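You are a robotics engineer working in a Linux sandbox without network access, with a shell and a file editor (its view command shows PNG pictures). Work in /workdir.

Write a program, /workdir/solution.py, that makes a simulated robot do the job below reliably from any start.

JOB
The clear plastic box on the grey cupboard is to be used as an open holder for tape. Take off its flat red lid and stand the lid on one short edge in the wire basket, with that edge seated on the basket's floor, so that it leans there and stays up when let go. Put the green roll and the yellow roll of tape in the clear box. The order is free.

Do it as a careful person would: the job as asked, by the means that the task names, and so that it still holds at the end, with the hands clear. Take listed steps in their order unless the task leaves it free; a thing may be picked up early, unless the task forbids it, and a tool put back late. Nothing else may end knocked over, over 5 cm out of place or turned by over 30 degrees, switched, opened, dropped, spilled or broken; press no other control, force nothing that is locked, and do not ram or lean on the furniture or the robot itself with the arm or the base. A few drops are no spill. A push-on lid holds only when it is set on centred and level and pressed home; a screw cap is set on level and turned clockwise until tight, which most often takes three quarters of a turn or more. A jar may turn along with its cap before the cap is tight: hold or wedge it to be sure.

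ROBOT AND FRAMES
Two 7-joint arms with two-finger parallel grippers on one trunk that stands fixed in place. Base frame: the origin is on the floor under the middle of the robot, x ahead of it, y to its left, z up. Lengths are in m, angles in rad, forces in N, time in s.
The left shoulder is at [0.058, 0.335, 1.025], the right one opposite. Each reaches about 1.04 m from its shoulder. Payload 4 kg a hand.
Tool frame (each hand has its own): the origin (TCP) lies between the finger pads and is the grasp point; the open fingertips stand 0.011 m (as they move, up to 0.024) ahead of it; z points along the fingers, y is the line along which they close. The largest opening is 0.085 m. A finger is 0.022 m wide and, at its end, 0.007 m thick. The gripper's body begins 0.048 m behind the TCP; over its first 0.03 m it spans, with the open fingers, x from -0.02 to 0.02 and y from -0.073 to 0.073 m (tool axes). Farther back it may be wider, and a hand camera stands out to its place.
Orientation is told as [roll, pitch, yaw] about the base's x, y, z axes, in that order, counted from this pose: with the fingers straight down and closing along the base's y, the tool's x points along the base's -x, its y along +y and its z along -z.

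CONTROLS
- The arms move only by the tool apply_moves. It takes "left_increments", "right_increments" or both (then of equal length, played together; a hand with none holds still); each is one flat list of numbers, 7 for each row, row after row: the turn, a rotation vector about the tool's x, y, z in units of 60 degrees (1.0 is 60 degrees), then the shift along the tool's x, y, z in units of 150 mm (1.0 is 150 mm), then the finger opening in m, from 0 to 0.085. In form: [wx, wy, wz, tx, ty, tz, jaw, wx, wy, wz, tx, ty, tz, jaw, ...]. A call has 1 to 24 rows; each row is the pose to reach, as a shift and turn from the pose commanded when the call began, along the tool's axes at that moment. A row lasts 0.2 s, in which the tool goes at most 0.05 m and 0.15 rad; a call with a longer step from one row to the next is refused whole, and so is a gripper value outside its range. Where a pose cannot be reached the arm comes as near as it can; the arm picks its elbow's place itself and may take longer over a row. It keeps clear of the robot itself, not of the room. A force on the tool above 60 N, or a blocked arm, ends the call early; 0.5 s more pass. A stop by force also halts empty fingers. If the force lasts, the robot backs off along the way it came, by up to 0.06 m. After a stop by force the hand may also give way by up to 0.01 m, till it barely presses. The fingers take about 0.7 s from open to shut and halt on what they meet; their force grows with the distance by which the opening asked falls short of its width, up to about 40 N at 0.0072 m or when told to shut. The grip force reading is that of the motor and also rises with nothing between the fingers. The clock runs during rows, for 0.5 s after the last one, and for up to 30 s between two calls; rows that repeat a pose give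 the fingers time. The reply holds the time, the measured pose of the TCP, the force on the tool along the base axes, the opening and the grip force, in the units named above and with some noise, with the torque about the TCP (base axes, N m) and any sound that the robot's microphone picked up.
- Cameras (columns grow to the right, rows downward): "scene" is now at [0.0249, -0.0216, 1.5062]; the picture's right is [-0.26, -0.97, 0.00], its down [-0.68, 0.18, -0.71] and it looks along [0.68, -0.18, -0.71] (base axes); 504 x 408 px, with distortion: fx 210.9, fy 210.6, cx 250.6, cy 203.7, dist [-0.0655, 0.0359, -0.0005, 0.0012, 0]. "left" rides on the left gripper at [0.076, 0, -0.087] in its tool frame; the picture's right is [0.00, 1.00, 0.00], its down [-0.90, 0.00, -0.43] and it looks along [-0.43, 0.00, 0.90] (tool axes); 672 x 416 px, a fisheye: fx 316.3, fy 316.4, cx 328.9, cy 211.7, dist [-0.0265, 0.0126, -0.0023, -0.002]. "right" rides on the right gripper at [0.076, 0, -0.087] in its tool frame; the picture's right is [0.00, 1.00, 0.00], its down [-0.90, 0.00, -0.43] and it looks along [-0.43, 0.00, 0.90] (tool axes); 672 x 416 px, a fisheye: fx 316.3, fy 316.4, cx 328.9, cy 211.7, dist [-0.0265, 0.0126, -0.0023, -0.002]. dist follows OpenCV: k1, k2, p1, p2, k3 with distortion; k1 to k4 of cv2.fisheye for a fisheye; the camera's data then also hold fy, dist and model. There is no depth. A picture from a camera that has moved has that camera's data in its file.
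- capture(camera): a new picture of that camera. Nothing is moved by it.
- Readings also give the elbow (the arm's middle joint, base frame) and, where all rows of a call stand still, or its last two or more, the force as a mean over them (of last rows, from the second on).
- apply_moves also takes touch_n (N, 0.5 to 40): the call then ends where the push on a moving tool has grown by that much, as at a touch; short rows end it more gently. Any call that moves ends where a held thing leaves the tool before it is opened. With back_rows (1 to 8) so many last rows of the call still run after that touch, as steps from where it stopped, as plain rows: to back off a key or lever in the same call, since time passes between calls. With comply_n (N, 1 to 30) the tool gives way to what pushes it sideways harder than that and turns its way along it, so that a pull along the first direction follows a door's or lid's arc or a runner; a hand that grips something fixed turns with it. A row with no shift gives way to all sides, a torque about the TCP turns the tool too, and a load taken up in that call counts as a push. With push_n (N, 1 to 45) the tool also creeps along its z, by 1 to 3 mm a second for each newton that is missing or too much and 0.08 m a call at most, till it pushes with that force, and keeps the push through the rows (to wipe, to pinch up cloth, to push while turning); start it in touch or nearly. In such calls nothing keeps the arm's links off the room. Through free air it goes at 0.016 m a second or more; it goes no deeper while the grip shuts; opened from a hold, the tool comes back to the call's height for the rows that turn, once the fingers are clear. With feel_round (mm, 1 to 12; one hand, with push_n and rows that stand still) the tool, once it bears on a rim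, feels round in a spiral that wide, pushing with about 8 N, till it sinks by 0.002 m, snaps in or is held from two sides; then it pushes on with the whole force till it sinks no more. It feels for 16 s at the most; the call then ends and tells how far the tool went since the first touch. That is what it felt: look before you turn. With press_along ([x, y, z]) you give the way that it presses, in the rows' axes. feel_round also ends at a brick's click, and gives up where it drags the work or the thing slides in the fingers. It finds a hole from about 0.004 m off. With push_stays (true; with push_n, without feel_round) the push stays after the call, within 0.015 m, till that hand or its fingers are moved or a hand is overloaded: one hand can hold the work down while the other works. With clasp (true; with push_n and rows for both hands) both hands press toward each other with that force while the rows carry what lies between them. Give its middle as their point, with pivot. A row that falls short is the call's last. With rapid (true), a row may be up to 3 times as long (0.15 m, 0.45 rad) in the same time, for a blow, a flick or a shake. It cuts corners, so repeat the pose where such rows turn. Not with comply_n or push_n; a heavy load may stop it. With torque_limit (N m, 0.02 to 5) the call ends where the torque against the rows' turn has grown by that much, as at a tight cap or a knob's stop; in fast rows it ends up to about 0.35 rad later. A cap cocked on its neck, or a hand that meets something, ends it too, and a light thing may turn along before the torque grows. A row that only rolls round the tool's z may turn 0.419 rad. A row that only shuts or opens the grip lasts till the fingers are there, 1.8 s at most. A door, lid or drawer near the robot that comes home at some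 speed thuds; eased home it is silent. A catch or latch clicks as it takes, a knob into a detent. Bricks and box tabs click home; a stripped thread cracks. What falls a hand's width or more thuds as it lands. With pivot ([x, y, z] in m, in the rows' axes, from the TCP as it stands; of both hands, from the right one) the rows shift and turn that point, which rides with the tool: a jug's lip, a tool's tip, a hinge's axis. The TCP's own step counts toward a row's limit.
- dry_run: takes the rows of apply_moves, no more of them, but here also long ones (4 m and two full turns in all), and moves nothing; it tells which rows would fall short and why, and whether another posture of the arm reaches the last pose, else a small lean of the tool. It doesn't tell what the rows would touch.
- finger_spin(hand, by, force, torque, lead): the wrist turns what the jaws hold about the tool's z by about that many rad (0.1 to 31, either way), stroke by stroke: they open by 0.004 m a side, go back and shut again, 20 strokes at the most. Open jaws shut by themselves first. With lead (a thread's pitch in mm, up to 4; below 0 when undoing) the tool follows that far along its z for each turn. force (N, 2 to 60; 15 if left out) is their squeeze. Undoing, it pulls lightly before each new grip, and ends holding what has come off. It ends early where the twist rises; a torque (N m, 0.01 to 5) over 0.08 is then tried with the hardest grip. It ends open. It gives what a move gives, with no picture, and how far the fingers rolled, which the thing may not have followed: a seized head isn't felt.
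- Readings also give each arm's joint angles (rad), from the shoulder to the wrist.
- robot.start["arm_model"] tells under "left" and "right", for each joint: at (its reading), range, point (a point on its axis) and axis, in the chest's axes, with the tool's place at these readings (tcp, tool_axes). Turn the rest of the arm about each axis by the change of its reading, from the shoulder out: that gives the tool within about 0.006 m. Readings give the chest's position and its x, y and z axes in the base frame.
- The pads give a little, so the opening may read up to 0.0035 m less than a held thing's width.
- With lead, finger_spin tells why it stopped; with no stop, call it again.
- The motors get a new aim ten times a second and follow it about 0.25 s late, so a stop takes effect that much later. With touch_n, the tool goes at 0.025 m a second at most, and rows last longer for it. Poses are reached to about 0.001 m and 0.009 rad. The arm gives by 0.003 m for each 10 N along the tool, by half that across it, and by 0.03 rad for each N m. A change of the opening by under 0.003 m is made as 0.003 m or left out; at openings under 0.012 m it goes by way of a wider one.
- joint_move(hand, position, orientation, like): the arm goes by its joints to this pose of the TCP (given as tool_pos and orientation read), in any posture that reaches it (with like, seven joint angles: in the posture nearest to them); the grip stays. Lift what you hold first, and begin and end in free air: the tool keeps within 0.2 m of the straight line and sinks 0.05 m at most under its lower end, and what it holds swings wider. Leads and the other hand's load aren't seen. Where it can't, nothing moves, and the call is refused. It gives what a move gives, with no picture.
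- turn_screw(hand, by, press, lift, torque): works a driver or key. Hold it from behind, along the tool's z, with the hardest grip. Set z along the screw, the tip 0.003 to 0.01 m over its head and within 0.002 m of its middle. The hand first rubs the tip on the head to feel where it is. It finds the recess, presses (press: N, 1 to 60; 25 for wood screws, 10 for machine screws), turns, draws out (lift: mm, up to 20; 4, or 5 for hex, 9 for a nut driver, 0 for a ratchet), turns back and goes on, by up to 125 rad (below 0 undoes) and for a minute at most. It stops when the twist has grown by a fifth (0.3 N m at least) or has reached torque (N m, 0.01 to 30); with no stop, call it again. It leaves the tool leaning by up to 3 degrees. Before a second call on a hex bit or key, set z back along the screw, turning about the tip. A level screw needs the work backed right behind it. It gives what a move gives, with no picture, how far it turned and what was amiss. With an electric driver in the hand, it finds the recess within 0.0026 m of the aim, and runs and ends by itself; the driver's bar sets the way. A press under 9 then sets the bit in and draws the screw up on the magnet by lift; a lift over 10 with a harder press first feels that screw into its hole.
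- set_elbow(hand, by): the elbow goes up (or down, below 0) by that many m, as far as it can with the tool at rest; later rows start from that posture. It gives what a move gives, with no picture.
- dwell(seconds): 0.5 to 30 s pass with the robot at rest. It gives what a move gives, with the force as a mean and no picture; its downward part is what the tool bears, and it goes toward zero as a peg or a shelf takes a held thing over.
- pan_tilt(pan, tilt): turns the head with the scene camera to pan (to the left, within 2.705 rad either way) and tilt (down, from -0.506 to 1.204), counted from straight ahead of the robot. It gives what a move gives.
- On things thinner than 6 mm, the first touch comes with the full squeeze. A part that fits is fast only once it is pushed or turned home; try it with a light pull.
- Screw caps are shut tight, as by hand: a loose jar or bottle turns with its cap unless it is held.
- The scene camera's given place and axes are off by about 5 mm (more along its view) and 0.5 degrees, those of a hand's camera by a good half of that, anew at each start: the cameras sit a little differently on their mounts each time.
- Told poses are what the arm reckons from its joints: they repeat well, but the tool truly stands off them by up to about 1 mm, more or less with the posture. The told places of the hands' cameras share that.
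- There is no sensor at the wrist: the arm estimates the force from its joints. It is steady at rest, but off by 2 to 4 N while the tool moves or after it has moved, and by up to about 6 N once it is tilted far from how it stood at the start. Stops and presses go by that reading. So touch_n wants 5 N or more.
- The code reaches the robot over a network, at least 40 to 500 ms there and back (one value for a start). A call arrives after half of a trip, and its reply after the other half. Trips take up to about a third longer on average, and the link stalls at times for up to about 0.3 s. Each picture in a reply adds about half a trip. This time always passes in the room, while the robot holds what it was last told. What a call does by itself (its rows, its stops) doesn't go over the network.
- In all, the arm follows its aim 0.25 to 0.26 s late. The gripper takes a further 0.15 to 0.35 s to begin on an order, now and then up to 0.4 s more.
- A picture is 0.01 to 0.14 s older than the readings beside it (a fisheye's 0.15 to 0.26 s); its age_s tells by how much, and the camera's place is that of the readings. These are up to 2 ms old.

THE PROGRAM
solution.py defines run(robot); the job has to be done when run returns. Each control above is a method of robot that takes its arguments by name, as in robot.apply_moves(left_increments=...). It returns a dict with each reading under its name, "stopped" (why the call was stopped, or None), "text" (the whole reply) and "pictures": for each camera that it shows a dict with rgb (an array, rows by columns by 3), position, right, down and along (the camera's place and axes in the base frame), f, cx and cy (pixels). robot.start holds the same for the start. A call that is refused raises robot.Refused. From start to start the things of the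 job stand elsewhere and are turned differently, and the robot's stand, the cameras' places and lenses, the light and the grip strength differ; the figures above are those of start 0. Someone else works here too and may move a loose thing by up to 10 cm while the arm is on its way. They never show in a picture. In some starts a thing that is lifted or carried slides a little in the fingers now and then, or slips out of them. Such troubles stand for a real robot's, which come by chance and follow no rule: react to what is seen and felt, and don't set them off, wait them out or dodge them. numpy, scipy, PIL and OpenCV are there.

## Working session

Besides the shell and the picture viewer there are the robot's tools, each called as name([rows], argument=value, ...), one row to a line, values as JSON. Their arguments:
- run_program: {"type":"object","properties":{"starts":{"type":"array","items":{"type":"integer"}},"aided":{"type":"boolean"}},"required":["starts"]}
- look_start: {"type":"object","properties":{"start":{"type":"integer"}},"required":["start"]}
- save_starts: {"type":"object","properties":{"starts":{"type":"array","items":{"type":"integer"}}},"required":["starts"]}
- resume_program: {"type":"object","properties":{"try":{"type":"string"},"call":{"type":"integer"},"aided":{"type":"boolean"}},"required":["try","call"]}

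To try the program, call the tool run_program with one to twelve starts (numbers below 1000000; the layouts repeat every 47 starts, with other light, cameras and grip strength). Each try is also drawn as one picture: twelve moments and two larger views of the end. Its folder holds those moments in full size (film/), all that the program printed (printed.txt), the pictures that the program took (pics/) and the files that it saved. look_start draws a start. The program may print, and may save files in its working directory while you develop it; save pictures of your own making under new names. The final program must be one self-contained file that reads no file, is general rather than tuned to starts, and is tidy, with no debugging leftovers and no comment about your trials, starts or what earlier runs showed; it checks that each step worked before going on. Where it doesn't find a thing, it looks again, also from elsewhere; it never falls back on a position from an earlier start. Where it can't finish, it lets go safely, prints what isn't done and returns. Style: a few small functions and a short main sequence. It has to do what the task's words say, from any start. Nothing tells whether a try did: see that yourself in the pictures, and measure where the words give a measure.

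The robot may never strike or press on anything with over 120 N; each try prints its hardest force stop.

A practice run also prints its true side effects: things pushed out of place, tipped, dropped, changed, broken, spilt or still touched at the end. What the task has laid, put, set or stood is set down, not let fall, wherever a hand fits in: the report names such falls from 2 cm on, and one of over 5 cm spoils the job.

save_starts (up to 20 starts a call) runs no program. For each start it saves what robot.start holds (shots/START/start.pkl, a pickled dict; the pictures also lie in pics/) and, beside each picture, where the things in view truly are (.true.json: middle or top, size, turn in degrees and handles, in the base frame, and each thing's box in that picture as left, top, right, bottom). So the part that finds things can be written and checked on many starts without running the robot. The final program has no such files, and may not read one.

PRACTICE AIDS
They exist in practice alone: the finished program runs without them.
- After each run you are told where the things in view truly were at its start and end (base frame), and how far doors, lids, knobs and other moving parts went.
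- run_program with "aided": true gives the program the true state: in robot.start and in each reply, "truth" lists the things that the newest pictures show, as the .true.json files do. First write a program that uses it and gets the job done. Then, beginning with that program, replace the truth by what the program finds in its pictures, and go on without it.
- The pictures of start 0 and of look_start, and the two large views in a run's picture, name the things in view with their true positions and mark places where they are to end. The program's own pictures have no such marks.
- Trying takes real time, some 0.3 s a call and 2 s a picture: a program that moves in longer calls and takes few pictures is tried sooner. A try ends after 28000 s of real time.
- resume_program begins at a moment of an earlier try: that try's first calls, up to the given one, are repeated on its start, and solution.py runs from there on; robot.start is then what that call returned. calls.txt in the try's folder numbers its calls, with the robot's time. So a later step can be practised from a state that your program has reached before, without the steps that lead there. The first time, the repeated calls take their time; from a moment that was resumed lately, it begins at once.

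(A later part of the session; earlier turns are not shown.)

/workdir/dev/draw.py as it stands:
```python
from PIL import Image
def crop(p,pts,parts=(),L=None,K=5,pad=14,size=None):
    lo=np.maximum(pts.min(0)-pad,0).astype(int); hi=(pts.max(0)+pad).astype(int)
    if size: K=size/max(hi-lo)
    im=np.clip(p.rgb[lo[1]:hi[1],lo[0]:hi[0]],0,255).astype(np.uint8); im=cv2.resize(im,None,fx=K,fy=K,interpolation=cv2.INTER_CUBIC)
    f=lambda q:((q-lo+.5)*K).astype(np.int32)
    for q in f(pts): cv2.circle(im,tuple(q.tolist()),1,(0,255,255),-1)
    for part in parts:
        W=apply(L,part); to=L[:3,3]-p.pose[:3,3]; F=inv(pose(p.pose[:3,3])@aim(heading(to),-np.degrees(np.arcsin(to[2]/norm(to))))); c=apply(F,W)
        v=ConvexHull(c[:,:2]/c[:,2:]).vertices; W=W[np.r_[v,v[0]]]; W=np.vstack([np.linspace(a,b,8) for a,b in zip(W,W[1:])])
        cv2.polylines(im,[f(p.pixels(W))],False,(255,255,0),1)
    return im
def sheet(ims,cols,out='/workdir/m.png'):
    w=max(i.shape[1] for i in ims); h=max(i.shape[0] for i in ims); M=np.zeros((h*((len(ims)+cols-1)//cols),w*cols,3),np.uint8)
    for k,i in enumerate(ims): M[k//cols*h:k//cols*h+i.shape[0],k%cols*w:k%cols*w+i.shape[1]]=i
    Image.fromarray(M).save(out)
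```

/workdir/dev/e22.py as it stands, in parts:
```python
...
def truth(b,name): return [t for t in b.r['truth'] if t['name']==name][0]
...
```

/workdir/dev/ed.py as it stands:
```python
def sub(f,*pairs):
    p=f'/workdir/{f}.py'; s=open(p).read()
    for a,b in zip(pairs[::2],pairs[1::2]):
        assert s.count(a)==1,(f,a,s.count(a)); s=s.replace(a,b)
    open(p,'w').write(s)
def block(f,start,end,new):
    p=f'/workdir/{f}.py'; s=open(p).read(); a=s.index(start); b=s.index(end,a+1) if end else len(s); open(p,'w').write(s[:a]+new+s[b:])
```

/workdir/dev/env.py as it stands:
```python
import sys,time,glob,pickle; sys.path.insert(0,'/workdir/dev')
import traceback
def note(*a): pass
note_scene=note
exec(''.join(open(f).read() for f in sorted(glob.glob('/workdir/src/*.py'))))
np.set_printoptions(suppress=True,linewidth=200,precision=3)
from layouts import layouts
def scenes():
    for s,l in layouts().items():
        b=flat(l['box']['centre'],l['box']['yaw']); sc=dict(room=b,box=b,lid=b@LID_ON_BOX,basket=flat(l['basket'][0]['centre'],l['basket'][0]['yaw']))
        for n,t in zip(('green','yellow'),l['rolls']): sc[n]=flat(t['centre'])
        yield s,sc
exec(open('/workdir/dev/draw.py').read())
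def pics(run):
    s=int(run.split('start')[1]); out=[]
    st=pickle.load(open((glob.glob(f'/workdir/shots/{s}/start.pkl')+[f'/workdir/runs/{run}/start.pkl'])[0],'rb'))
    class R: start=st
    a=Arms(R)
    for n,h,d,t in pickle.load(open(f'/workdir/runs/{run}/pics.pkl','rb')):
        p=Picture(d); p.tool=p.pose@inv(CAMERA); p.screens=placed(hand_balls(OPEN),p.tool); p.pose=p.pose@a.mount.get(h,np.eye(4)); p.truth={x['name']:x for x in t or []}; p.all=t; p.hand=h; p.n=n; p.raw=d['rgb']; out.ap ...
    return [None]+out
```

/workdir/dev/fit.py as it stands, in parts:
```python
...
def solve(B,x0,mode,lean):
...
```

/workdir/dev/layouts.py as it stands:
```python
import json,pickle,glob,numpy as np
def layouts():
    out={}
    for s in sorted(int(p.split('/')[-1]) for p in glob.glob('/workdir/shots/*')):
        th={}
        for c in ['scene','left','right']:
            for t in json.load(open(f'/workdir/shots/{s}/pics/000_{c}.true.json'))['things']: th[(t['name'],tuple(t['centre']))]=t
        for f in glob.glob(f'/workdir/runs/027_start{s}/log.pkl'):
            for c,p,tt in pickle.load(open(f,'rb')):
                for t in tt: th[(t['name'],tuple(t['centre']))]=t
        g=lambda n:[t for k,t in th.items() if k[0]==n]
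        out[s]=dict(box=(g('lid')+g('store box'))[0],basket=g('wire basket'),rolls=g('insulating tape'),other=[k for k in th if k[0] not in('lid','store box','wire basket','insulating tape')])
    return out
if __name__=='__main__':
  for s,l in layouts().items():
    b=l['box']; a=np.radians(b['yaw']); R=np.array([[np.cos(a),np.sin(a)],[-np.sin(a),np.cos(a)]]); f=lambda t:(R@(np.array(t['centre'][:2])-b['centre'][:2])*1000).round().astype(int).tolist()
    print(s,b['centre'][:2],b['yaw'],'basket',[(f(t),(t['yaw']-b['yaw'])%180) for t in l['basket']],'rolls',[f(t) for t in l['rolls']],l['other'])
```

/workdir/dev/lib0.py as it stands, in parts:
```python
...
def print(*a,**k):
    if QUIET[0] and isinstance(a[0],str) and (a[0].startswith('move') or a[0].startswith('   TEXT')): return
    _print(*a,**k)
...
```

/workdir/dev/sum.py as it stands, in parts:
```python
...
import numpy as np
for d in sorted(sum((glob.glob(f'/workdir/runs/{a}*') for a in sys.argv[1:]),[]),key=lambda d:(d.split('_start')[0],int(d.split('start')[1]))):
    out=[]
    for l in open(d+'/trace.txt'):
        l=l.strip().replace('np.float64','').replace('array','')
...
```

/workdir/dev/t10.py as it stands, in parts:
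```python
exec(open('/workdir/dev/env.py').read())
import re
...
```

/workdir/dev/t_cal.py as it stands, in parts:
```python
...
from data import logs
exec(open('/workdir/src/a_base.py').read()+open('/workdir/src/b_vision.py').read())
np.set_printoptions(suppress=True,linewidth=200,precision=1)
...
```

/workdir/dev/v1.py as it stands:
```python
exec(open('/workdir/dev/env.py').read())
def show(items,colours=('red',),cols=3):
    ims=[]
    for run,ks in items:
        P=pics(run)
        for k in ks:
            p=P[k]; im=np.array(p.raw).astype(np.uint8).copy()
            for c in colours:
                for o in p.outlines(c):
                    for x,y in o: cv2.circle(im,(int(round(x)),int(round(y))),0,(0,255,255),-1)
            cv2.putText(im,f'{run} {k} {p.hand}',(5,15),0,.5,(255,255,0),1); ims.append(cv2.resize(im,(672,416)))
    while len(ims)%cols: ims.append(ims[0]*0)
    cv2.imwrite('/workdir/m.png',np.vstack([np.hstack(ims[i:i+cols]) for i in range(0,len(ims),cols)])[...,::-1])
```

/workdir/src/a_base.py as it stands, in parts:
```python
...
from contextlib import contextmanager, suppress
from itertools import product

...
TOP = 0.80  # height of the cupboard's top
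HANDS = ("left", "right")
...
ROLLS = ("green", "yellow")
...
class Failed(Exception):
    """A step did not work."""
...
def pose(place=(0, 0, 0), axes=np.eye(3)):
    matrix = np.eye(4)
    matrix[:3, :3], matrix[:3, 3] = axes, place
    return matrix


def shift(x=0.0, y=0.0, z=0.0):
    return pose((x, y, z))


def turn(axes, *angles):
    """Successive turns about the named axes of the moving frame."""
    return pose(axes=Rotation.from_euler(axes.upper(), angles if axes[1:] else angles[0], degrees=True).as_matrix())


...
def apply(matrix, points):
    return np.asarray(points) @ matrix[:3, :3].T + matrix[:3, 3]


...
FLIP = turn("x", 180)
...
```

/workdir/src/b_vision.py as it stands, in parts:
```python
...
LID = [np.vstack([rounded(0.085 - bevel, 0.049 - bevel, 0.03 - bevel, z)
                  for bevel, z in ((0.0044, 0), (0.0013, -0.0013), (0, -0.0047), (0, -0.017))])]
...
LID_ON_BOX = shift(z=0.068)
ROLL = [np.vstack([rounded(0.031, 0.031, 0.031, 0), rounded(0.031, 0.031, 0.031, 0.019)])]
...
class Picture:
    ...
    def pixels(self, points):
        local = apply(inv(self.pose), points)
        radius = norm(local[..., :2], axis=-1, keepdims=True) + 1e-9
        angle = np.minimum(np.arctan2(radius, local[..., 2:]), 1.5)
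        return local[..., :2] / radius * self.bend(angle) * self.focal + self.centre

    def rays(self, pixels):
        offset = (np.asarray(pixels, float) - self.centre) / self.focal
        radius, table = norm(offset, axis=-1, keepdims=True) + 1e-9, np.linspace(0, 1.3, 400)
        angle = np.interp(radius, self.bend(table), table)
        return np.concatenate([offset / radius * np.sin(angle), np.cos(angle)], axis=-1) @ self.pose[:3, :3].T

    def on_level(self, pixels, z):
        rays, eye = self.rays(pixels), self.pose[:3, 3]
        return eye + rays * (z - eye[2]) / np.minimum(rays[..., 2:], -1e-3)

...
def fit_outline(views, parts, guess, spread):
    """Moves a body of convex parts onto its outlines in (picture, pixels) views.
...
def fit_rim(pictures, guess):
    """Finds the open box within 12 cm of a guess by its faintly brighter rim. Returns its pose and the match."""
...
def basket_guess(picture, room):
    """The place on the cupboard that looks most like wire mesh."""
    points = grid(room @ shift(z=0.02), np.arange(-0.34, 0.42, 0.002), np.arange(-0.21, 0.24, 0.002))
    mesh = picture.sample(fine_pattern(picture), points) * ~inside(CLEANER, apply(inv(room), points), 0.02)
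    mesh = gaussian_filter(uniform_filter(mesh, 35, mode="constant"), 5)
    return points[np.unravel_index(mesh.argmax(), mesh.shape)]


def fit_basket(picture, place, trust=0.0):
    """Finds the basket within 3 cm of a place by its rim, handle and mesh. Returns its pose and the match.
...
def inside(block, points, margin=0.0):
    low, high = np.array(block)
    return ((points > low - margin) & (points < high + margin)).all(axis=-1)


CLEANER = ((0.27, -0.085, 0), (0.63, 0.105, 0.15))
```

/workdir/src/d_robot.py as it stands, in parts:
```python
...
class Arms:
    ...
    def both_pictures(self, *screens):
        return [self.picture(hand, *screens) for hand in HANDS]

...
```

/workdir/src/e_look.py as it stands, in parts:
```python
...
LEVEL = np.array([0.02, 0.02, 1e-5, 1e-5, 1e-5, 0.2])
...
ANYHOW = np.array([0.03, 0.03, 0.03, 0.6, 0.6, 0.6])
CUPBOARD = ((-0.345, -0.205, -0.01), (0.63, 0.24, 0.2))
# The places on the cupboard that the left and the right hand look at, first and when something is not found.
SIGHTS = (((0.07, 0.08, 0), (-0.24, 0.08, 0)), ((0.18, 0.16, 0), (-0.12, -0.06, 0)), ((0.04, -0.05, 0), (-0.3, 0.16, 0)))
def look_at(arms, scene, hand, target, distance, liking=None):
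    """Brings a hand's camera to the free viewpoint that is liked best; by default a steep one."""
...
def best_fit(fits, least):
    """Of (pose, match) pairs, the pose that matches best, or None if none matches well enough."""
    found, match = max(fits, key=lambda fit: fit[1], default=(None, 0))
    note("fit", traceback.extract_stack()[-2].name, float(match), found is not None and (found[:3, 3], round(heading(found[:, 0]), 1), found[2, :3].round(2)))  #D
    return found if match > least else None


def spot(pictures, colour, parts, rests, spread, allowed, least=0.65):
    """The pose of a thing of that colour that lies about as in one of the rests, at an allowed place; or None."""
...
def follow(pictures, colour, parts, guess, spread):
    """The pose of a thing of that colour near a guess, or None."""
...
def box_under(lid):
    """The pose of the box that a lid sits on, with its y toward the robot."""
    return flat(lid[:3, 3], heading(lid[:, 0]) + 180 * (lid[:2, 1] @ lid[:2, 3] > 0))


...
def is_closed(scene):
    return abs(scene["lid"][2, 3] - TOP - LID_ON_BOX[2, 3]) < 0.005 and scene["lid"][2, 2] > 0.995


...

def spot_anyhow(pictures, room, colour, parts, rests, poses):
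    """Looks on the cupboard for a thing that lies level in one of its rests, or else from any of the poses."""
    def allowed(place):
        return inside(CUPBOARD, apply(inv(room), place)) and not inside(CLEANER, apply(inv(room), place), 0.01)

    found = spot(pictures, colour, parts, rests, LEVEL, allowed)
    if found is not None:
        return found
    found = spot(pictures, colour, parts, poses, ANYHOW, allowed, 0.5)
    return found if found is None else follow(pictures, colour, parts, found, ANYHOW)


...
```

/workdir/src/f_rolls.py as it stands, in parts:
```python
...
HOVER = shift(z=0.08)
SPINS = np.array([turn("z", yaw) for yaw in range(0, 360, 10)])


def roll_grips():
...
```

```bash
cd /workdir && cat > /tmp/e.py <<'EOF'
exec(open('/workdir/dev/ed.py').read())
block('src/e_look','def spot_anyhow',None,'''def on_cupboard(room, place):
    return inside(CUPBOARD, apply(inv(room), place)) and not inside(CLEANER, apply(inv(room), place), 0.01)


def find_roll(pictures, room, colour):
    """The pose of a roll that lies level on the cupboard, or else anyhow; or None."""
    allowed, leans = partial(on_cupboard, room), [shift(z=0.03) @ turn("x", angle) for angle in (0, 60, -60)]
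    roll = spot(pictures, colour, ROLL, [np.eye(4)], LEVEL, allowed)
    if roll is None:
        roll = spot(pictures, colour, ROLL, leans, ANYHOW, allowed, 0.5)
        roll = roll if roll is None else follow(pictures, colour, ROLL, roll, ANYHOW)
    return roll if roll is None or roll[2, 2] > 0 else roll @ shift(z=0.019) @ FLIP


def find_lid(pictures, room, before):
    """The lid's pose, however it lies, from its outlines in two pictures; or None."""
    views, across, misfit = [], [], 0
    for picture in pictures:
        outlines = [outline for outline in picture.outlines("red")
                    if any(on_cupboard(room, place) for place in picture.on_level(outline[::10], TOP + 0.04))]
        if not outlines:
            return None
        views.append((picture, max(outlines, key=area)))
        ray = picture.rays(cv2.minAreaRect(views[-1][1].astype(np.float32))[0])
        across.append(np.eye(3) - np.outer(ray, ray))
    middle = np.linalg.solve(sum(across), sum(part @ picture.pose[:3, 3] for part, picture in zip(across, pictures)))
    guesses = pose(middle) @ TUMBLES @ shift(z=0.01)
    corners, ways = np.array([apply(guess, np.vstack(LID)) for guess in guesses]), SPINS[:18, :2, 0].T
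    for picture, outline in views:
        misfit += np.abs(np.ptp(picture.pixels(corners) @ ways, axis=1) - np.ptp(outline @ ways, axis=0)).sum(axis=1)
    ranked = guesses[misfit.argsort()]
    starts = [before, *ranked[ranked[:, 2, 2] > 0][:4], *ranked[ranked[:, 2, 2] <= 0][:4]]
    return best_fit([fit_outline(views, LID, start, ANYHOW) for start in starts], 0.6)


def spot_all(pictures, scene):
    """The poses of the job's things in the pictures; None for those that are not found."""
    room = scene["room"]
    found = {colour: find_roll(pictures, room, colour) for colour in ROLLS}
    found["lid"] = lid = find_lid(pictures, room, scene.get("lid", room @ LID_ON_BOX))
    found["basket"] = best_fit([fit_basket(pictures[0], basket_guess(pictures[0], room))], 1)
    if lid is not None and is_closed(found):
        return {**found, "box": box_under(lid)}
    found["box"] = best_fit([fit_rim(pictures, scene.get("box", room))], 0.45)
    for name in found.keys() & scene.keys() if lid is not None else ():
        under_lid = norm(lid[:2, 3] - scene[name][:2, 3]) < 0.09
        if under_lid and (found[name] is None or name == "basket"):
            found[name] = scene[name]
    return found


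def survey(arms, scene):
    """Looks over the cupboard with both hands, from other places too if need be, and brings the scene up to date."""
    missing = {"lid", "box", "basket", *ROLLS}
    for sights in SIGHTS:
        for hand, sight in zip(HANDS[::-1], sights[::-1]):
            look_at(arms, scene, hand, apply(scene["room"], sight), 0.38)
        for name, found in spot_all(arms.both_pictures(), scene).items():
            if found is not None and name in missing:
                scene[name] = found
                missing.remove(name)
        note_scene(scene, missing)  #D
        if not missing:
            return
    raise Failed("not found: " + ", ".join(sorted(missing)))

''')
sub('src/e_look','CUPBOARD = ','''SPINS = np.array([turn("z", yaw) for yaw in range(0, 360, 10)])
TUMBLES = np.array([turn("zyx", *angles) for angles in product(range(0, 180, 10), range(-80, 81, 20), range(0, 360, 20))])
CUPBOARD = ''')
sub('src/f_rolls','SPINS = np.array([turn("z", yaw) for yaw in range(0, 360, 10)])\n','')
sub('src/a_base','from itertools','from functools import partial\nfrom itertools')
EOF
python /tmp/e.py; cat > dev/t11.py <<'EOF'
exec(open('/workdir/dev/env.py').read())
import re
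S=dict(scenes()); M=[0]
def note(*a):
    if a[0]=='fit': M[0]=a[2]
for d in sorted(sum((glob.glob(f'/workdir/runs/{a}*') for a in sys.argv[1:]),[])):
    run=d.split('/')[-1]; P=pics(run); room=S[int(run.split('start')[1])%47]['room']; last=None; out=[]
    for k in map(int,re.findall(r'survey>\S+ left PIC(\d+)',open(d+'/trace.txt').read())):
        t=P[k].truth.get('lid') or P[k+1].truth.get('lid')
        if t is None or (last is not None and norm(np.array(t['centre'])-last)<0.012): continue
        last=np.array(t['centre']); t0=time.time(); L=find_lid(P[k:k+2],room,room@LID_ON_BOX)
        out.append(f"z{t['centre'][2]} t{t['tilt']}:"+(f"None {M[0]:.2f}" if L is None else f"{((apply(L,[0,0,-0.0085])-last)*1e3).round().astype(int).tolist()} t{np.degrees(np.arccos(L[2,2])):.0f} {M[0]:.2f}".replace(', ',','))+' |')
    print(run,*out,f'{time.time()-t0:.1f}s',flush=True)
EOF
python dev/t11.py 040 041 042
```

```text
040_start0 z0.859 t0:[2,0,0] t0 0.76 | z0.821 t7:[-1,1,5] t4 0.76 | 1.5s
040_start1 z0.859 t0:[0,0,0] t0 0.99 | z0.859 t0:[0,0,0] t0 0.99 | z0.849 t90:[0,0,0] t90 0.99 | 0.9s
040_start20 z0.859 t0:[-1,2,0] t1 0.99 | z0.845 t18:[-1,1,1] t18 0.92 | 1.0s
040_start3 z0.859 t0:[0,0,1] t0 0.99 | 1.0s
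040_start30 z0.859 t0:[-1,0,2] t1 0.99 | 0.9s
040_start4 z0.859 t0:[1,-1,-4] t1 0.90 | z0.9 t80:[3,1,-3] t78 0.87 | 1.0s
040_start5 z0.859 t0:[-1,0,1] t1 0.98 | z0.9 t81:[0,1,1] t80 0.86 | 1.5s
040_start6 z0.859 t0:[0,-1,2] t0 1.00 | z0.9 t81:[0,0,1] t81 0.94 | 0.9s
040_start7 z0.859 t0:[1,1,1] t0 0.86 | z0.9 t81:[2,1,0] t80 0.95 | 1.0s
040_start8 z0.859 t0:[0,2,6] t1 0.71 | z0.9 t82:[-2,2,2] t84 0.76 | 1.2s
041_start0 z0.859 t0:[2,0,0] t0 0.76 | z0.894 t62:[-1,1,3] t62 0.97 | 1.1s
041_start1 z0.859 t0:[1,0,0] t0 0.92 | z0.859 t0:[1,0,1] t0 0.99 | z0.9 t79:[0,0,1] t79 0.98 | 1.5s
041_start20 z0.859 t0:[-1,2,0] t0 1.00 | z0.864 t4:[-1,0,1] t4 0.97 | 0.9s
041_start3 z0.859 t0:[0,0,1] t0 0.99 | z0.865 t11:[1,-1,-1] t11 1.00 | 0.9s
041_start30 z0.859 t0:[-1,0,2] t1 0.98 | z0.9 t81:None 0.56 | 1.3s
041_start4 z0.859 t0:[1,-2,-4] t2 0.88 | z0.901 t82:[3,0,-3] t82 0.95 | 1.1s
042_start0 z0.859 t0:[2,0,0] t0 0.76 | z0.9 t80:[-6,2,5] t80 0.94 | 1.1s
042_start11 z0.859 t0:[2,1,0] t0 1.00 | z0.84 t135:[1,1,0] t136 1.00 | 0.8s
042_start16 z0.859 t0:[1,0,0] t0 1.00 | z0.9 t81:[1,2,1] t82 0.98 | 1.3s
042_start17 z0.859 t0:[0,0,2] t0 0.99 | z0.899 t79:[-10,8,4] t100 0.85 | 1.0s
042_start20 z0.859 t0:[-1,2,0] t1 0.99 | z0.901 t82:None 0.44 | 1.6s
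042_start22 z0.859 t0:[0,3,0] t1 0.98 | z0.859 t0:[-1,3,1] t1 0.98 | z0.901 t83:[-10,7,5] t79 0.83 | 1.1s
042_start27 z0.859 t0:[-2,0,0] t1 0.86 | z0.808 t180:[0,0,-1] t178 0.92 | 0.9s
042_start3 z0.859 t0:[0,0,2] t0 1.00 | z0.901 t82:[-1,2,4] t82 0.98 | 1.3s
```

```bash
cd /workdir && for r in 041_start30 042_start20; do grep -h 'survey>.*left PIC' runs/$r/trace.txt | awk '{printf $NF" "}'; echo; done; python - <<'EOF'
exec(open('dev/v1.py').read())
import re
it=[]
for r in ('041_start30','042_start20','040_start8'):
    ks=list(map(int,re.findall(r'survey>\S+ left PIC(\d+)',open(f'runs/{r}/trace.txt').read()))); k=ks[0 if '8' in r[4:] else 1]; it.append((r,[k,k+1]))
show(it,('red',),2)
EOF
```

```text
PIC1 PIC19 PIC23 PIC27 
PIC1 PIC17 PIC21 PIC25 
```

View /workdir/m.png

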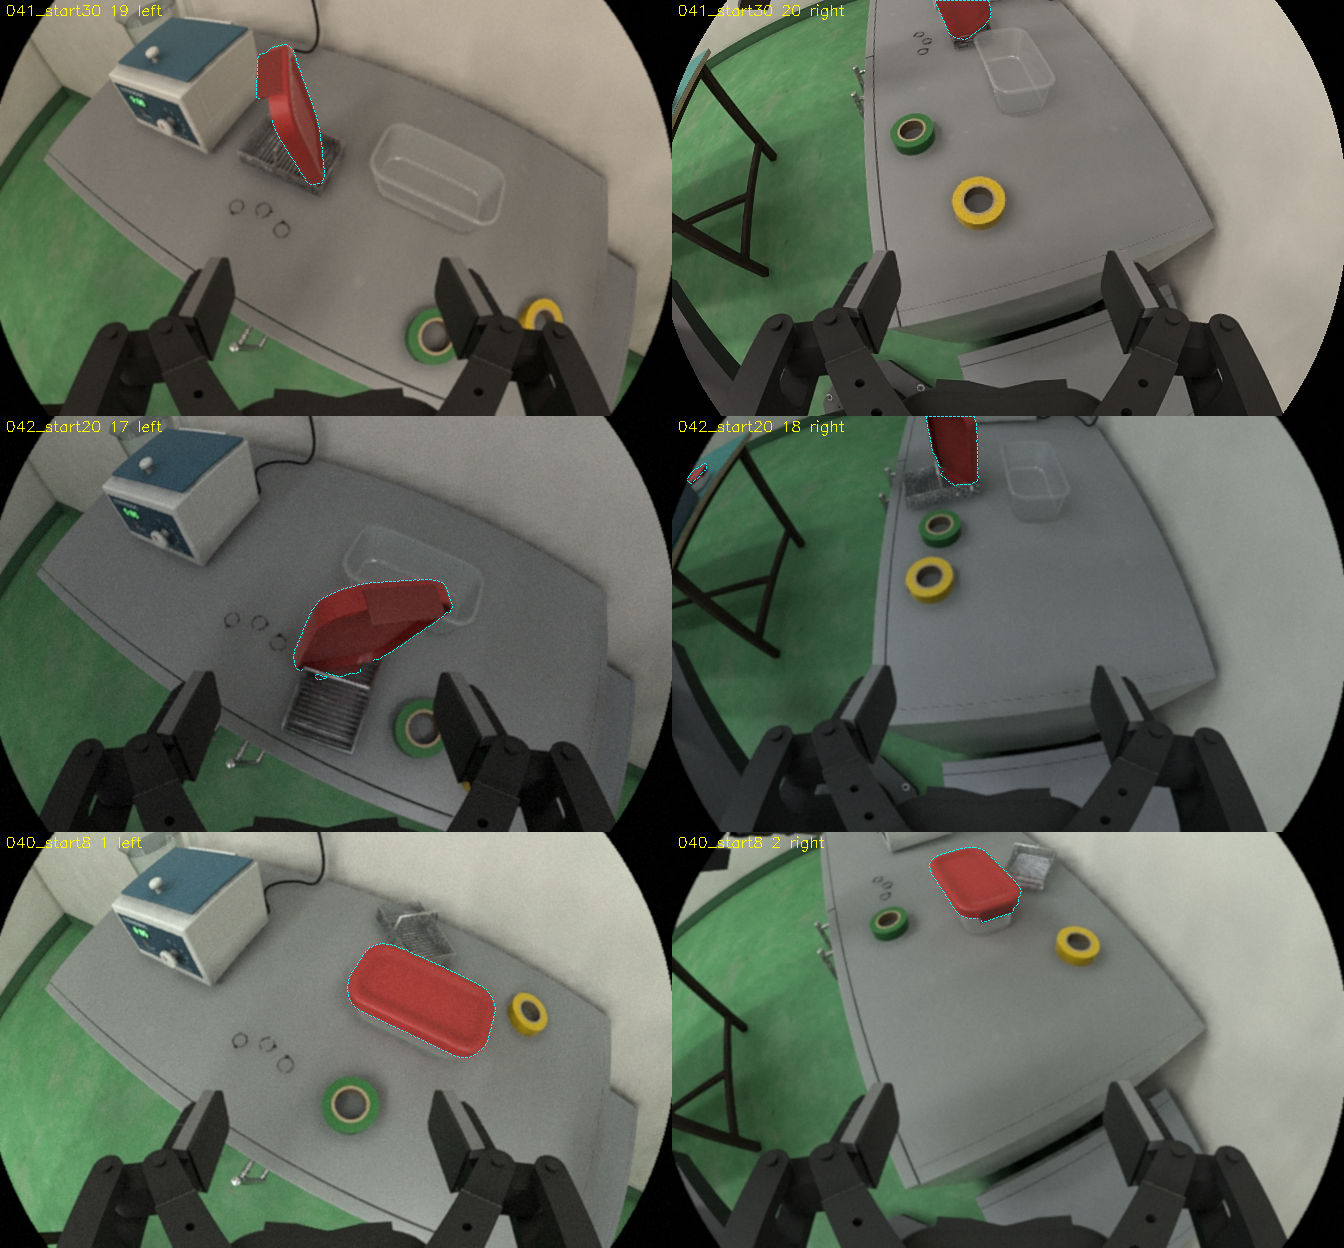

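```bash
cd /workdir && wc -l src/* && cat src/a_base.py src/b_vision.py
```

```text
   95 src/a_base.py
  231 src/b_vision.py
  147 src/c_arm.py
  149 src/d_robot.py
  165 src/e_look.py
  108 src/f_rolls.py
  341 src/g_lid.py
   66 src/h_main.py
 1302 total
"""Takes the lid off the clear box, stands it in the wire basket and puts both rolls of tape in the box.

Poses are 4x4 matrices in the base frame; lengths are in m and angles in degrees unless named otherwise.
"""
from contextlib import contextmanager, suppress
from functools import partial
from itertools import product

import cv2
import numpy as np
from numpy.linalg import inv, norm
from scipy.ndimage import gaussian_filter, map_coordinates, uniform_filter, uniform_filter1d
from scipy.optimize import least_squares, minimize
from scipy.spatial import ConvexHull
from scipy.spatial.transform import Rotation

TOP = 0.80  # height of the cupboard's top
HANDS = ("left", "right")
OTHER = {"left": "right", "right": "left"}
ROLLS = ("green", "yellow")
OPEN = 0.085


class Failed(Exception):
    """A step did not work."""


def require(condition, trouble):
    if not condition:
        raise Failed(trouble)


def cheapest(plans, lack):
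    """The plan with the least cost, without that cost, which is its first item."""
    best = min(plans, key=lambda plan: plan[0], default=None)
    require(best is not None, lack)
    return best[1:]


# ---------------------------------------------------------------- poses

def pose(place=(0, 0, 0), axes=np.eye(3)):
    matrix = np.eye(4)
    matrix[:3, :3], matrix[:3, 3] = axes, place
    return matrix


def shift(x=0.0, y=0.0, z=0.0):
    return pose((x, y, z))


def turn(axes, *angles):
    """Successive turns about the named axes of the moving frame."""
    return pose(axes=Rotation.from_euler(axes.upper(), angles if axes[1:] else angles[0], degrees=True).as_matrix())


def nudge(step):
    """Six numbers, a shift and a rotation vector in rad, as a pose."""
    return pose(step[:3], Rotation.from_rotvec(step[3:]).as_matrix())


def difference(start, end):
    """The six numbers that lead from one pose to another, in the axes of the first."""
    step = inv(start) @ end
    return np.concatenate([step[..., :3, 3], Rotation.from_matrix(step[..., :3, :3]).as_rotvec()], axis=-1)


def near(first, second, distance, angle=180):
    step = difference(first, second)
    return norm(step[:3]) <= distance and np.degrees(norm(step[3:])) <= angle


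def apply(matrix, points):
    return np.asarray(points) @ matrix[:3, :3].T + matrix[:3, 3]


def heading(vector):
    return np.degrees(np.arctan2(vector[1], vector[0]))


def flat(place, yaw=0.0):
    """A level pose on the cupboard's top."""
    return shift(place[0], place[1], TOP) @ turn("z", yaw)


def aim(yaw, pitch, roll=0.0):
    """Tool axes with the fingers along that heading, pitched down, and the camera on top for no roll."""
    return turn("zyz", yaw, 90 + pitch, 180 + roll)


HALF_TURN = turn("z", 180)
FLIP = turn("x", 180)
BACK = shift(z=-0.06)


# ---------------------------------------------------------------- pictures

def rounded(half_x, half_y, radius, z):
    angle = np.radians(np.concatenate([np.linspace(a + 0.01, a + 89.99, 8) for a in (0, 90, 180, 270)]))
    ring = np.column_stack([np.cos(angle), np.sin(angle)])
    return np.column_stack([np.sign(ring) * [half_x - radius, half_y - radius] + radius * ring, np.full(32, z)])


# The lid's frame: origin in the middle of its top face, x along its length, z out of that face.
LID = [np.vstack([rounded(0.085 - bevel, 0.049 - bevel, 0.03 - bevel, z)
                  for bevel, z in ((0.0044, 0), (0.0013, -0.0013), (0, -0.0047), (0, -0.017))])]
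LID += [np.array(list(product((end * 0.083, end * 0.085), (-0.0245, 0.0245), (-0.006, -0.0265)))) for end in (-1, 1)]
LID_ON_BOX = shift(z=0.068)
ROLL = [np.vstack([rounded(0.031, 0.031, 0.031, 0), rounded(0.031, 0.031, 0.031, 0.019)])]
COLOURS = {"red": (lambda r, g, b: r - np.maximum(g, b) - np.maximum(g - b, 0), 0.1),
           "green": (lambda r, g, b: g - np.maximum(r, b), 0.11),
           "yellow": (lambda r, g, b: np.minimum(r, g) - b, 0.17)}


class Picture:
    """A picture with its camera (x to the right, y down, z along the view) and balls around what blocks its view."""

    def __init__(self, data, screens=np.zeros((0, 4))):
        self.screens = screens
        rgb = cv2.GaussianBlur(np.asarray(data["rgb"], np.float32), (0, 0), 0.6)
        cast = np.median(rgb[np.ptp(rgb, axis=2) < 0.3 * rgb.max(axis=2) - 8], axis=0)
        self.rgb = rgb * (cast.mean() / cast)
        self.grey = np.log(self.rgb.mean(axis=2) + 10)
        self.pose = pose(data["position"], np.column_stack([data["right"], data["down"], data["along"]]))
        self.focal, self.centre = np.array([data["f"], data["fy"]]), np.array([data["cx"], data["cy"]])
        self.dist, self.fisheye = np.array(data["dist"], float), data["model"] == "fisheye"

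    def bend(self, angle):
        """Distance from the picture's centre, in focal lengths, of a ray at that angle to the view."""
        if self.fisheye:
            return angle * np.polyval([*self.dist[::-1], 1], angle ** 2)
        radius = np.tan(np.minimum(angle, 1.2))
        return radius * np.polyval([*self.dist[[4, 1, 0]], 1], radius ** 2)

    def pixels(self, points):
        local = apply(inv(self.pose), points)
        radius = norm(local[..., :2], axis=-1, keepdims=True) + 1e-9
        angle = np.minimum(np.arctan2(radius, local[..., 2:]), 1.5)
        return local[..., :2] / radius * self.bend(angle) * self.focal + self.centre

    def rays(self, pixels):
        offset = (np.asarray(pixels, float) - self.centre) / self.focal
        radius, table = norm(offset, axis=-1, keepdims=True) + 1e-9, np.linspace(0, 1.3, 400)
        angle = np.interp(radius, self.bend(table), table)
        return np.concatenate([offset / radius * np.sin(angle), np.cos(angle)], axis=-1) @ self.pose[:3, :3].T

    def on_level(self, pixels, z):
        rays, eye = self.rays(pixels), self.pose[:3, 3]
        return eye + rays * (z - eye[2]) / np.minimum(rays[..., 2:], -1e-3)

    def sample(self, image, points):
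        pixels = self.pixels(points)
        return map_coordinates(image, [pixels[..., 1], pixels[..., 0]], order=1, mode="nearest")

    def mask(self, colour):
        measure, level = COLOURS[colour]
        return measure(*self.rgb.transpose(2, 0, 1)) > level * (self.rgb.sum(axis=2) + 30)

    def outlines(self, colour):
        """The outer borders, in pixels, of the patches of that colour, taken where it is half as strong."""
        mask, strength = self.mask(colour).astype(np.float32), COLOURS[colour][0](*self.rgb.transpose(2, 0, 1))
        near = np.ones((7, 7))
        excess = strength - (cv2.dilate(strength, near) + cv2.erode(strength, near)) / 2
        excess += 300 * (cv2.erode(mask, near[2:, 2:]) + cv2.dilate(mask, near[2:, 2:]) - 1)
        inside = (cv2.resize(excess, None, fx=3, fy=3) > 0).astype(np.uint8)
        borders = cv2.findContours(inside, cv2.RETR_EXTERNAL, cv2.CHAIN_APPROX_NONE)[0]
        return [convex((border[::4, 0] - 1) / 3) for border in borders if cv2.contourArea(border) > 300]

    def uncovered(self, pixels):
        """The pixels that are neither at the picture's edge nor at something that blocks the view."""
        to, rays = self.screens[:, :3] - self.pose[:3, 3], self.rays(pixels)
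        covered = (norm(np.cross(rays[:, None], to), axis=2) < self.screens[:, 3] + 0.005) & (rays @ to.T > 0.05)
        return pixels[~covered.any(axis=1) & inside(((0, 0), self.grey.shape[::-1]), pixels, -3)]


def area(outline):
    return ConvexHull(outline).volume


def convex(outline):
    """An outline without the notches that glare or things in front of it cut."""
    sides = ConvexHull(outline).equations
    return outline[(outline @ sides[:, :2].T + sides[:, 2]).max(axis=1) > -2.5]


def pad_edges():
    """Points on the edges of the open finger pads (tool frame), and a small step to the brighter side of each."""
    edges = [((10.2, 44, -23), (10.2, 44, 8), (0, 0.5, 0)), ((-11.4, 42.6, -22), (-11.4, 42.6, 7), (-1, 0, 0)),
             ((-8, 42.6, 11.3), (8, 42.6, 11.3), (0, 0, 1)), ((10.2, 45, -25.8), (10.2, 49, -25.8), (0, 0, 0.6)),
             ((10.2, 49.4, -23), (10.2, 49.4, -3), (0, -0.5, 0))]
    lines = [(np.linspace(a, b, 8) * side, np.tile(step, (8, 1)) * side)
             for a, b, step in edges for side in ([1, 1, 1], [1, -1, 1])]
    return [np.vstack(part) / 1000 for part in zip(*lines)]


def mount_error(picture, tool):
    """How a hand's camera truly sits, from where it shows the open fingers: a correction in its own axes."""
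    points, steps = pad_edges()
    sides = apply(inv(picture.pose) @ tool, np.array([points + steps, points - steps]))
    spread = np.array([0.002, 0.002, 0.004, 0.002, 0.002, 0.005])

    def cost(errors, grey):
        seen = np.array([apply(picture.pose @ inv(nudge(error * spread)), sides) for error in errors])
        bright, dark = picture.sample(grey, seen).transpose(1, 0, 2)
        return 0.1 * (np.array(errors) ** 2).sum(axis=1) - np.tanh(3 * (bright - dark)).sum(axis=1)

    grid = np.array([[*place, 0, 0, 0] for place in product(np.arange(-3.6, 3.7, 0.45), repeat=3)])
    best = grid[cost(grid, gaussian_filter(picture.grey, 1.2)).argmin()]
    best = minimize(lambda error: cost([error], picture.grey)[0], best, method="Nelder-Mead",
                    options={"initial_simplex": best + 0.3 * np.eye(7, 6)}).x
    return nudge(best * spread)


def fit_outline(views, parts, guess, spread):
    """Moves a body of convex parts onto its outlines in (picture, pixels) views.

    spread tells how far each of its six coordinates may be off. Returns the pose and the share of the outline
    that fits it.
    """
    planes = []
    for picture, pixels in views:
        eye, to = picture.pose[:3, 3], guess[:3, 3] - picture.pose[:3, 3]
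        facing = inv(pose(eye) @ aim(heading(to), -np.degrees(np.arcsin(to[2] / norm(to)))))
        rays = picture.rays(picture.uncovered(pixels)) @ facing[:3, :3].T
        if len(rays) > 0.3 * len(pixels):
            planes.append((facing, rays[:, :2] / np.maximum(rays[:, 2:], 0.05), 1 / picture.focal[0] + 3e-4 / norm(to)))
    if not planes:
        return guess, 0

    def gaps(step):
        found = []
        for facing, border, blur in planes:
            corners = [apply(facing @ guess @ nudge(step * spread), part) for part in parts]
            hulls = [ConvexHull(c[:, :2] / np.maximum(c[:, 2:], 0.01)).equations for c in corners]
            found.append(np.min([(border @ h[:, :2].T + h[:, 2]).max(axis=1) for h in hulls], axis=0) / blur + 0.3)
        return np.concatenate(found)

    step = np.zeros(6)
    for scale in (15, 4, 1.2):
        step = least_squares(lambda s: np.r_[scale * np.arctan(gaps(s) / scale), 2 * s], step, max_nfev=25,
                             x_scale="jac", ftol=1e-4).x
    return guess @ nudge(step * spread), np.mean(np.abs(gaps(step)) < 1.2)


def grid(frame, xs, ys):
    return apply(frame, np.stack([*np.meshgrid(xs, ys), np.zeros((len(ys), len(xs)))], axis=-1))


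def greyish(picture):
    """Where the picture is neither coloured nor black."""
    coloured = np.ptp(picture.rgb, axis=2) > 0.35 * picture.rgb.max(axis=2) + 5
    black = uniform_filter(picture.grey, 3) < np.median(picture.grey) - 0.9
    return cv2.dilate((coloured | black).astype(np.uint8), np.ones((5, 5))) == 0


def fit_rim(pictures, guess):
    """Finds the open box within 12 cm of a guess by its faintly brighter rim. Returns its pose and the match."""
    steps, edges = np.arange(-220, 221) / 1000, 0
    points = grid(guess @ shift(z=0.06), steps, steps)
    for picture in pictures:
        slope = np.array(np.gradient(gaussian_filter(picture.sample(picture.grey, points), 1)))
        slope *= picture.sample(1.0 * greyish(picture), points) / np.hypot(norm(slope, axis=0), 0.006)
        edges -= (np.gradient(slope[0], axis=0) + np.gradient(slope[1], axis=1)) / len(pictures)

    def match(yaw):
        rim = apply(turn("z", yaw), rounded(81, 45, 27, 0))[:, :2] + 100
        shape = cv2.fillConvexPoly(np.zeros((201, 201)), np.round(16 * rim).astype(int), 1 / 460, shift=4)
        score = cv2.filter2D(edges, -1, shape)[100:-100, 100:-100]
        row, column = np.unravel_index(score.argmax(), score.shape)
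        return score.max(), yaw, steps[100 + column], steps[100 + row]

    score, yaw, x, y = max(map(match, np.arange(-40, 41)))
    return guess @ shift(x, y) @ turn("z", yaw), score


def fine_pattern(picture):
    """1 where the picture shows fine grey detail, such as wires."""
    detail, grey = gaussian_filter(np.abs(picture.grey - gaussian_filter(picture.grey, 1.5)), 1.0), greyish(picture)
    return 1.0 * (grey & (detail > 0.004 + 1.8 * np.median(detail[grey])))


def basket_guess(picture, room):
    """The place on the cupboard that looks most like wire mesh."""
    points = grid(room @ shift(z=0.02), np.arange(-0.34, 0.42, 0.002), np.arange(-0.21, 0.24, 0.002))
    mesh = picture.sample(fine_pattern(picture), points) * ~inside(CLEANER, apply(inv(room), points), 0.02)
    mesh = gaussian_filter(uniform_filter(mesh, 35, mode="constant"), 5)
    return points[np.unravel_index(mesh.argmax(), mesh.shape)]


def fit_basket(picture, place, trust=0.0):
    """Finds the basket within 3 cm of a place by its rim, handle and mesh. Returns its pose and the match.

    Its wires look much alike; trust adds to the match of poses right at that place.
    """
    steps, pattern = np.arange(-100, 101) / 1000, fine_pattern(picture)
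    bonus = trust * np.exp(-(np.hypot(*np.meshgrid(steps, steps)) / 0.006) ** 2)

    def at(image, dx=0, dy=0):
        return image[70 + dy:131 + dy, 70 + dx:131 + dx]

    def wires(image, axis, length):
        ridge = image - (np.roll(image, 3, axis) + np.roll(image, -3, axis)) / 2
        return uniform_filter1d(np.clip(ridge, -0.15, 0.15), length, 1 - axis)

    def match(yaw):
        floor, rim, bar = (grid(flat(place, yaw) @ shift(z=z), steps, steps) for z in (0.006, 0.031, 0.0585))
        grey, mesh = picture.sample(picture.grey, rim), picture.sample(pattern, rim) * picture.sample(pattern, floor)
        sides, ends, handle = wires(grey, 0, 115), wires(grey, 1, 67), wires(picture.sample(picture.grey, bar), 1, 57)
        score = 1.5 * (at(sides, dy=35) + at(sides, dy=-35)) + at(ends, 59) + at(ends, -59) + at(handle)
        score += at(3 * uniform_filter(np.abs(ends), (5, 117)) + 1.5 * uniform_filter(mesh, (73, 121)) + bonus)
        row, column = np.unravel_index(score.argmax(), score.shape)
        return score.max(), yaw, steps[70 + column], steps[70 + row]

    rough = max(map(match, np.arange(0, 180, 3)))[1]
    score, yaw, x, y = max(map(match, rough + np.arange(-3, 3.1, 0.5)))
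    return flat(place, yaw) @ shift(x, y), score


def inside(block, points, margin=0.0):
    low, high = np.array(block)
    return ((points > low - margin) & (points < high + margin)).all(axis=-1)


CLEANER = ((0.27, -0.085, 0), (0.63, 0.105, 0.15))
```

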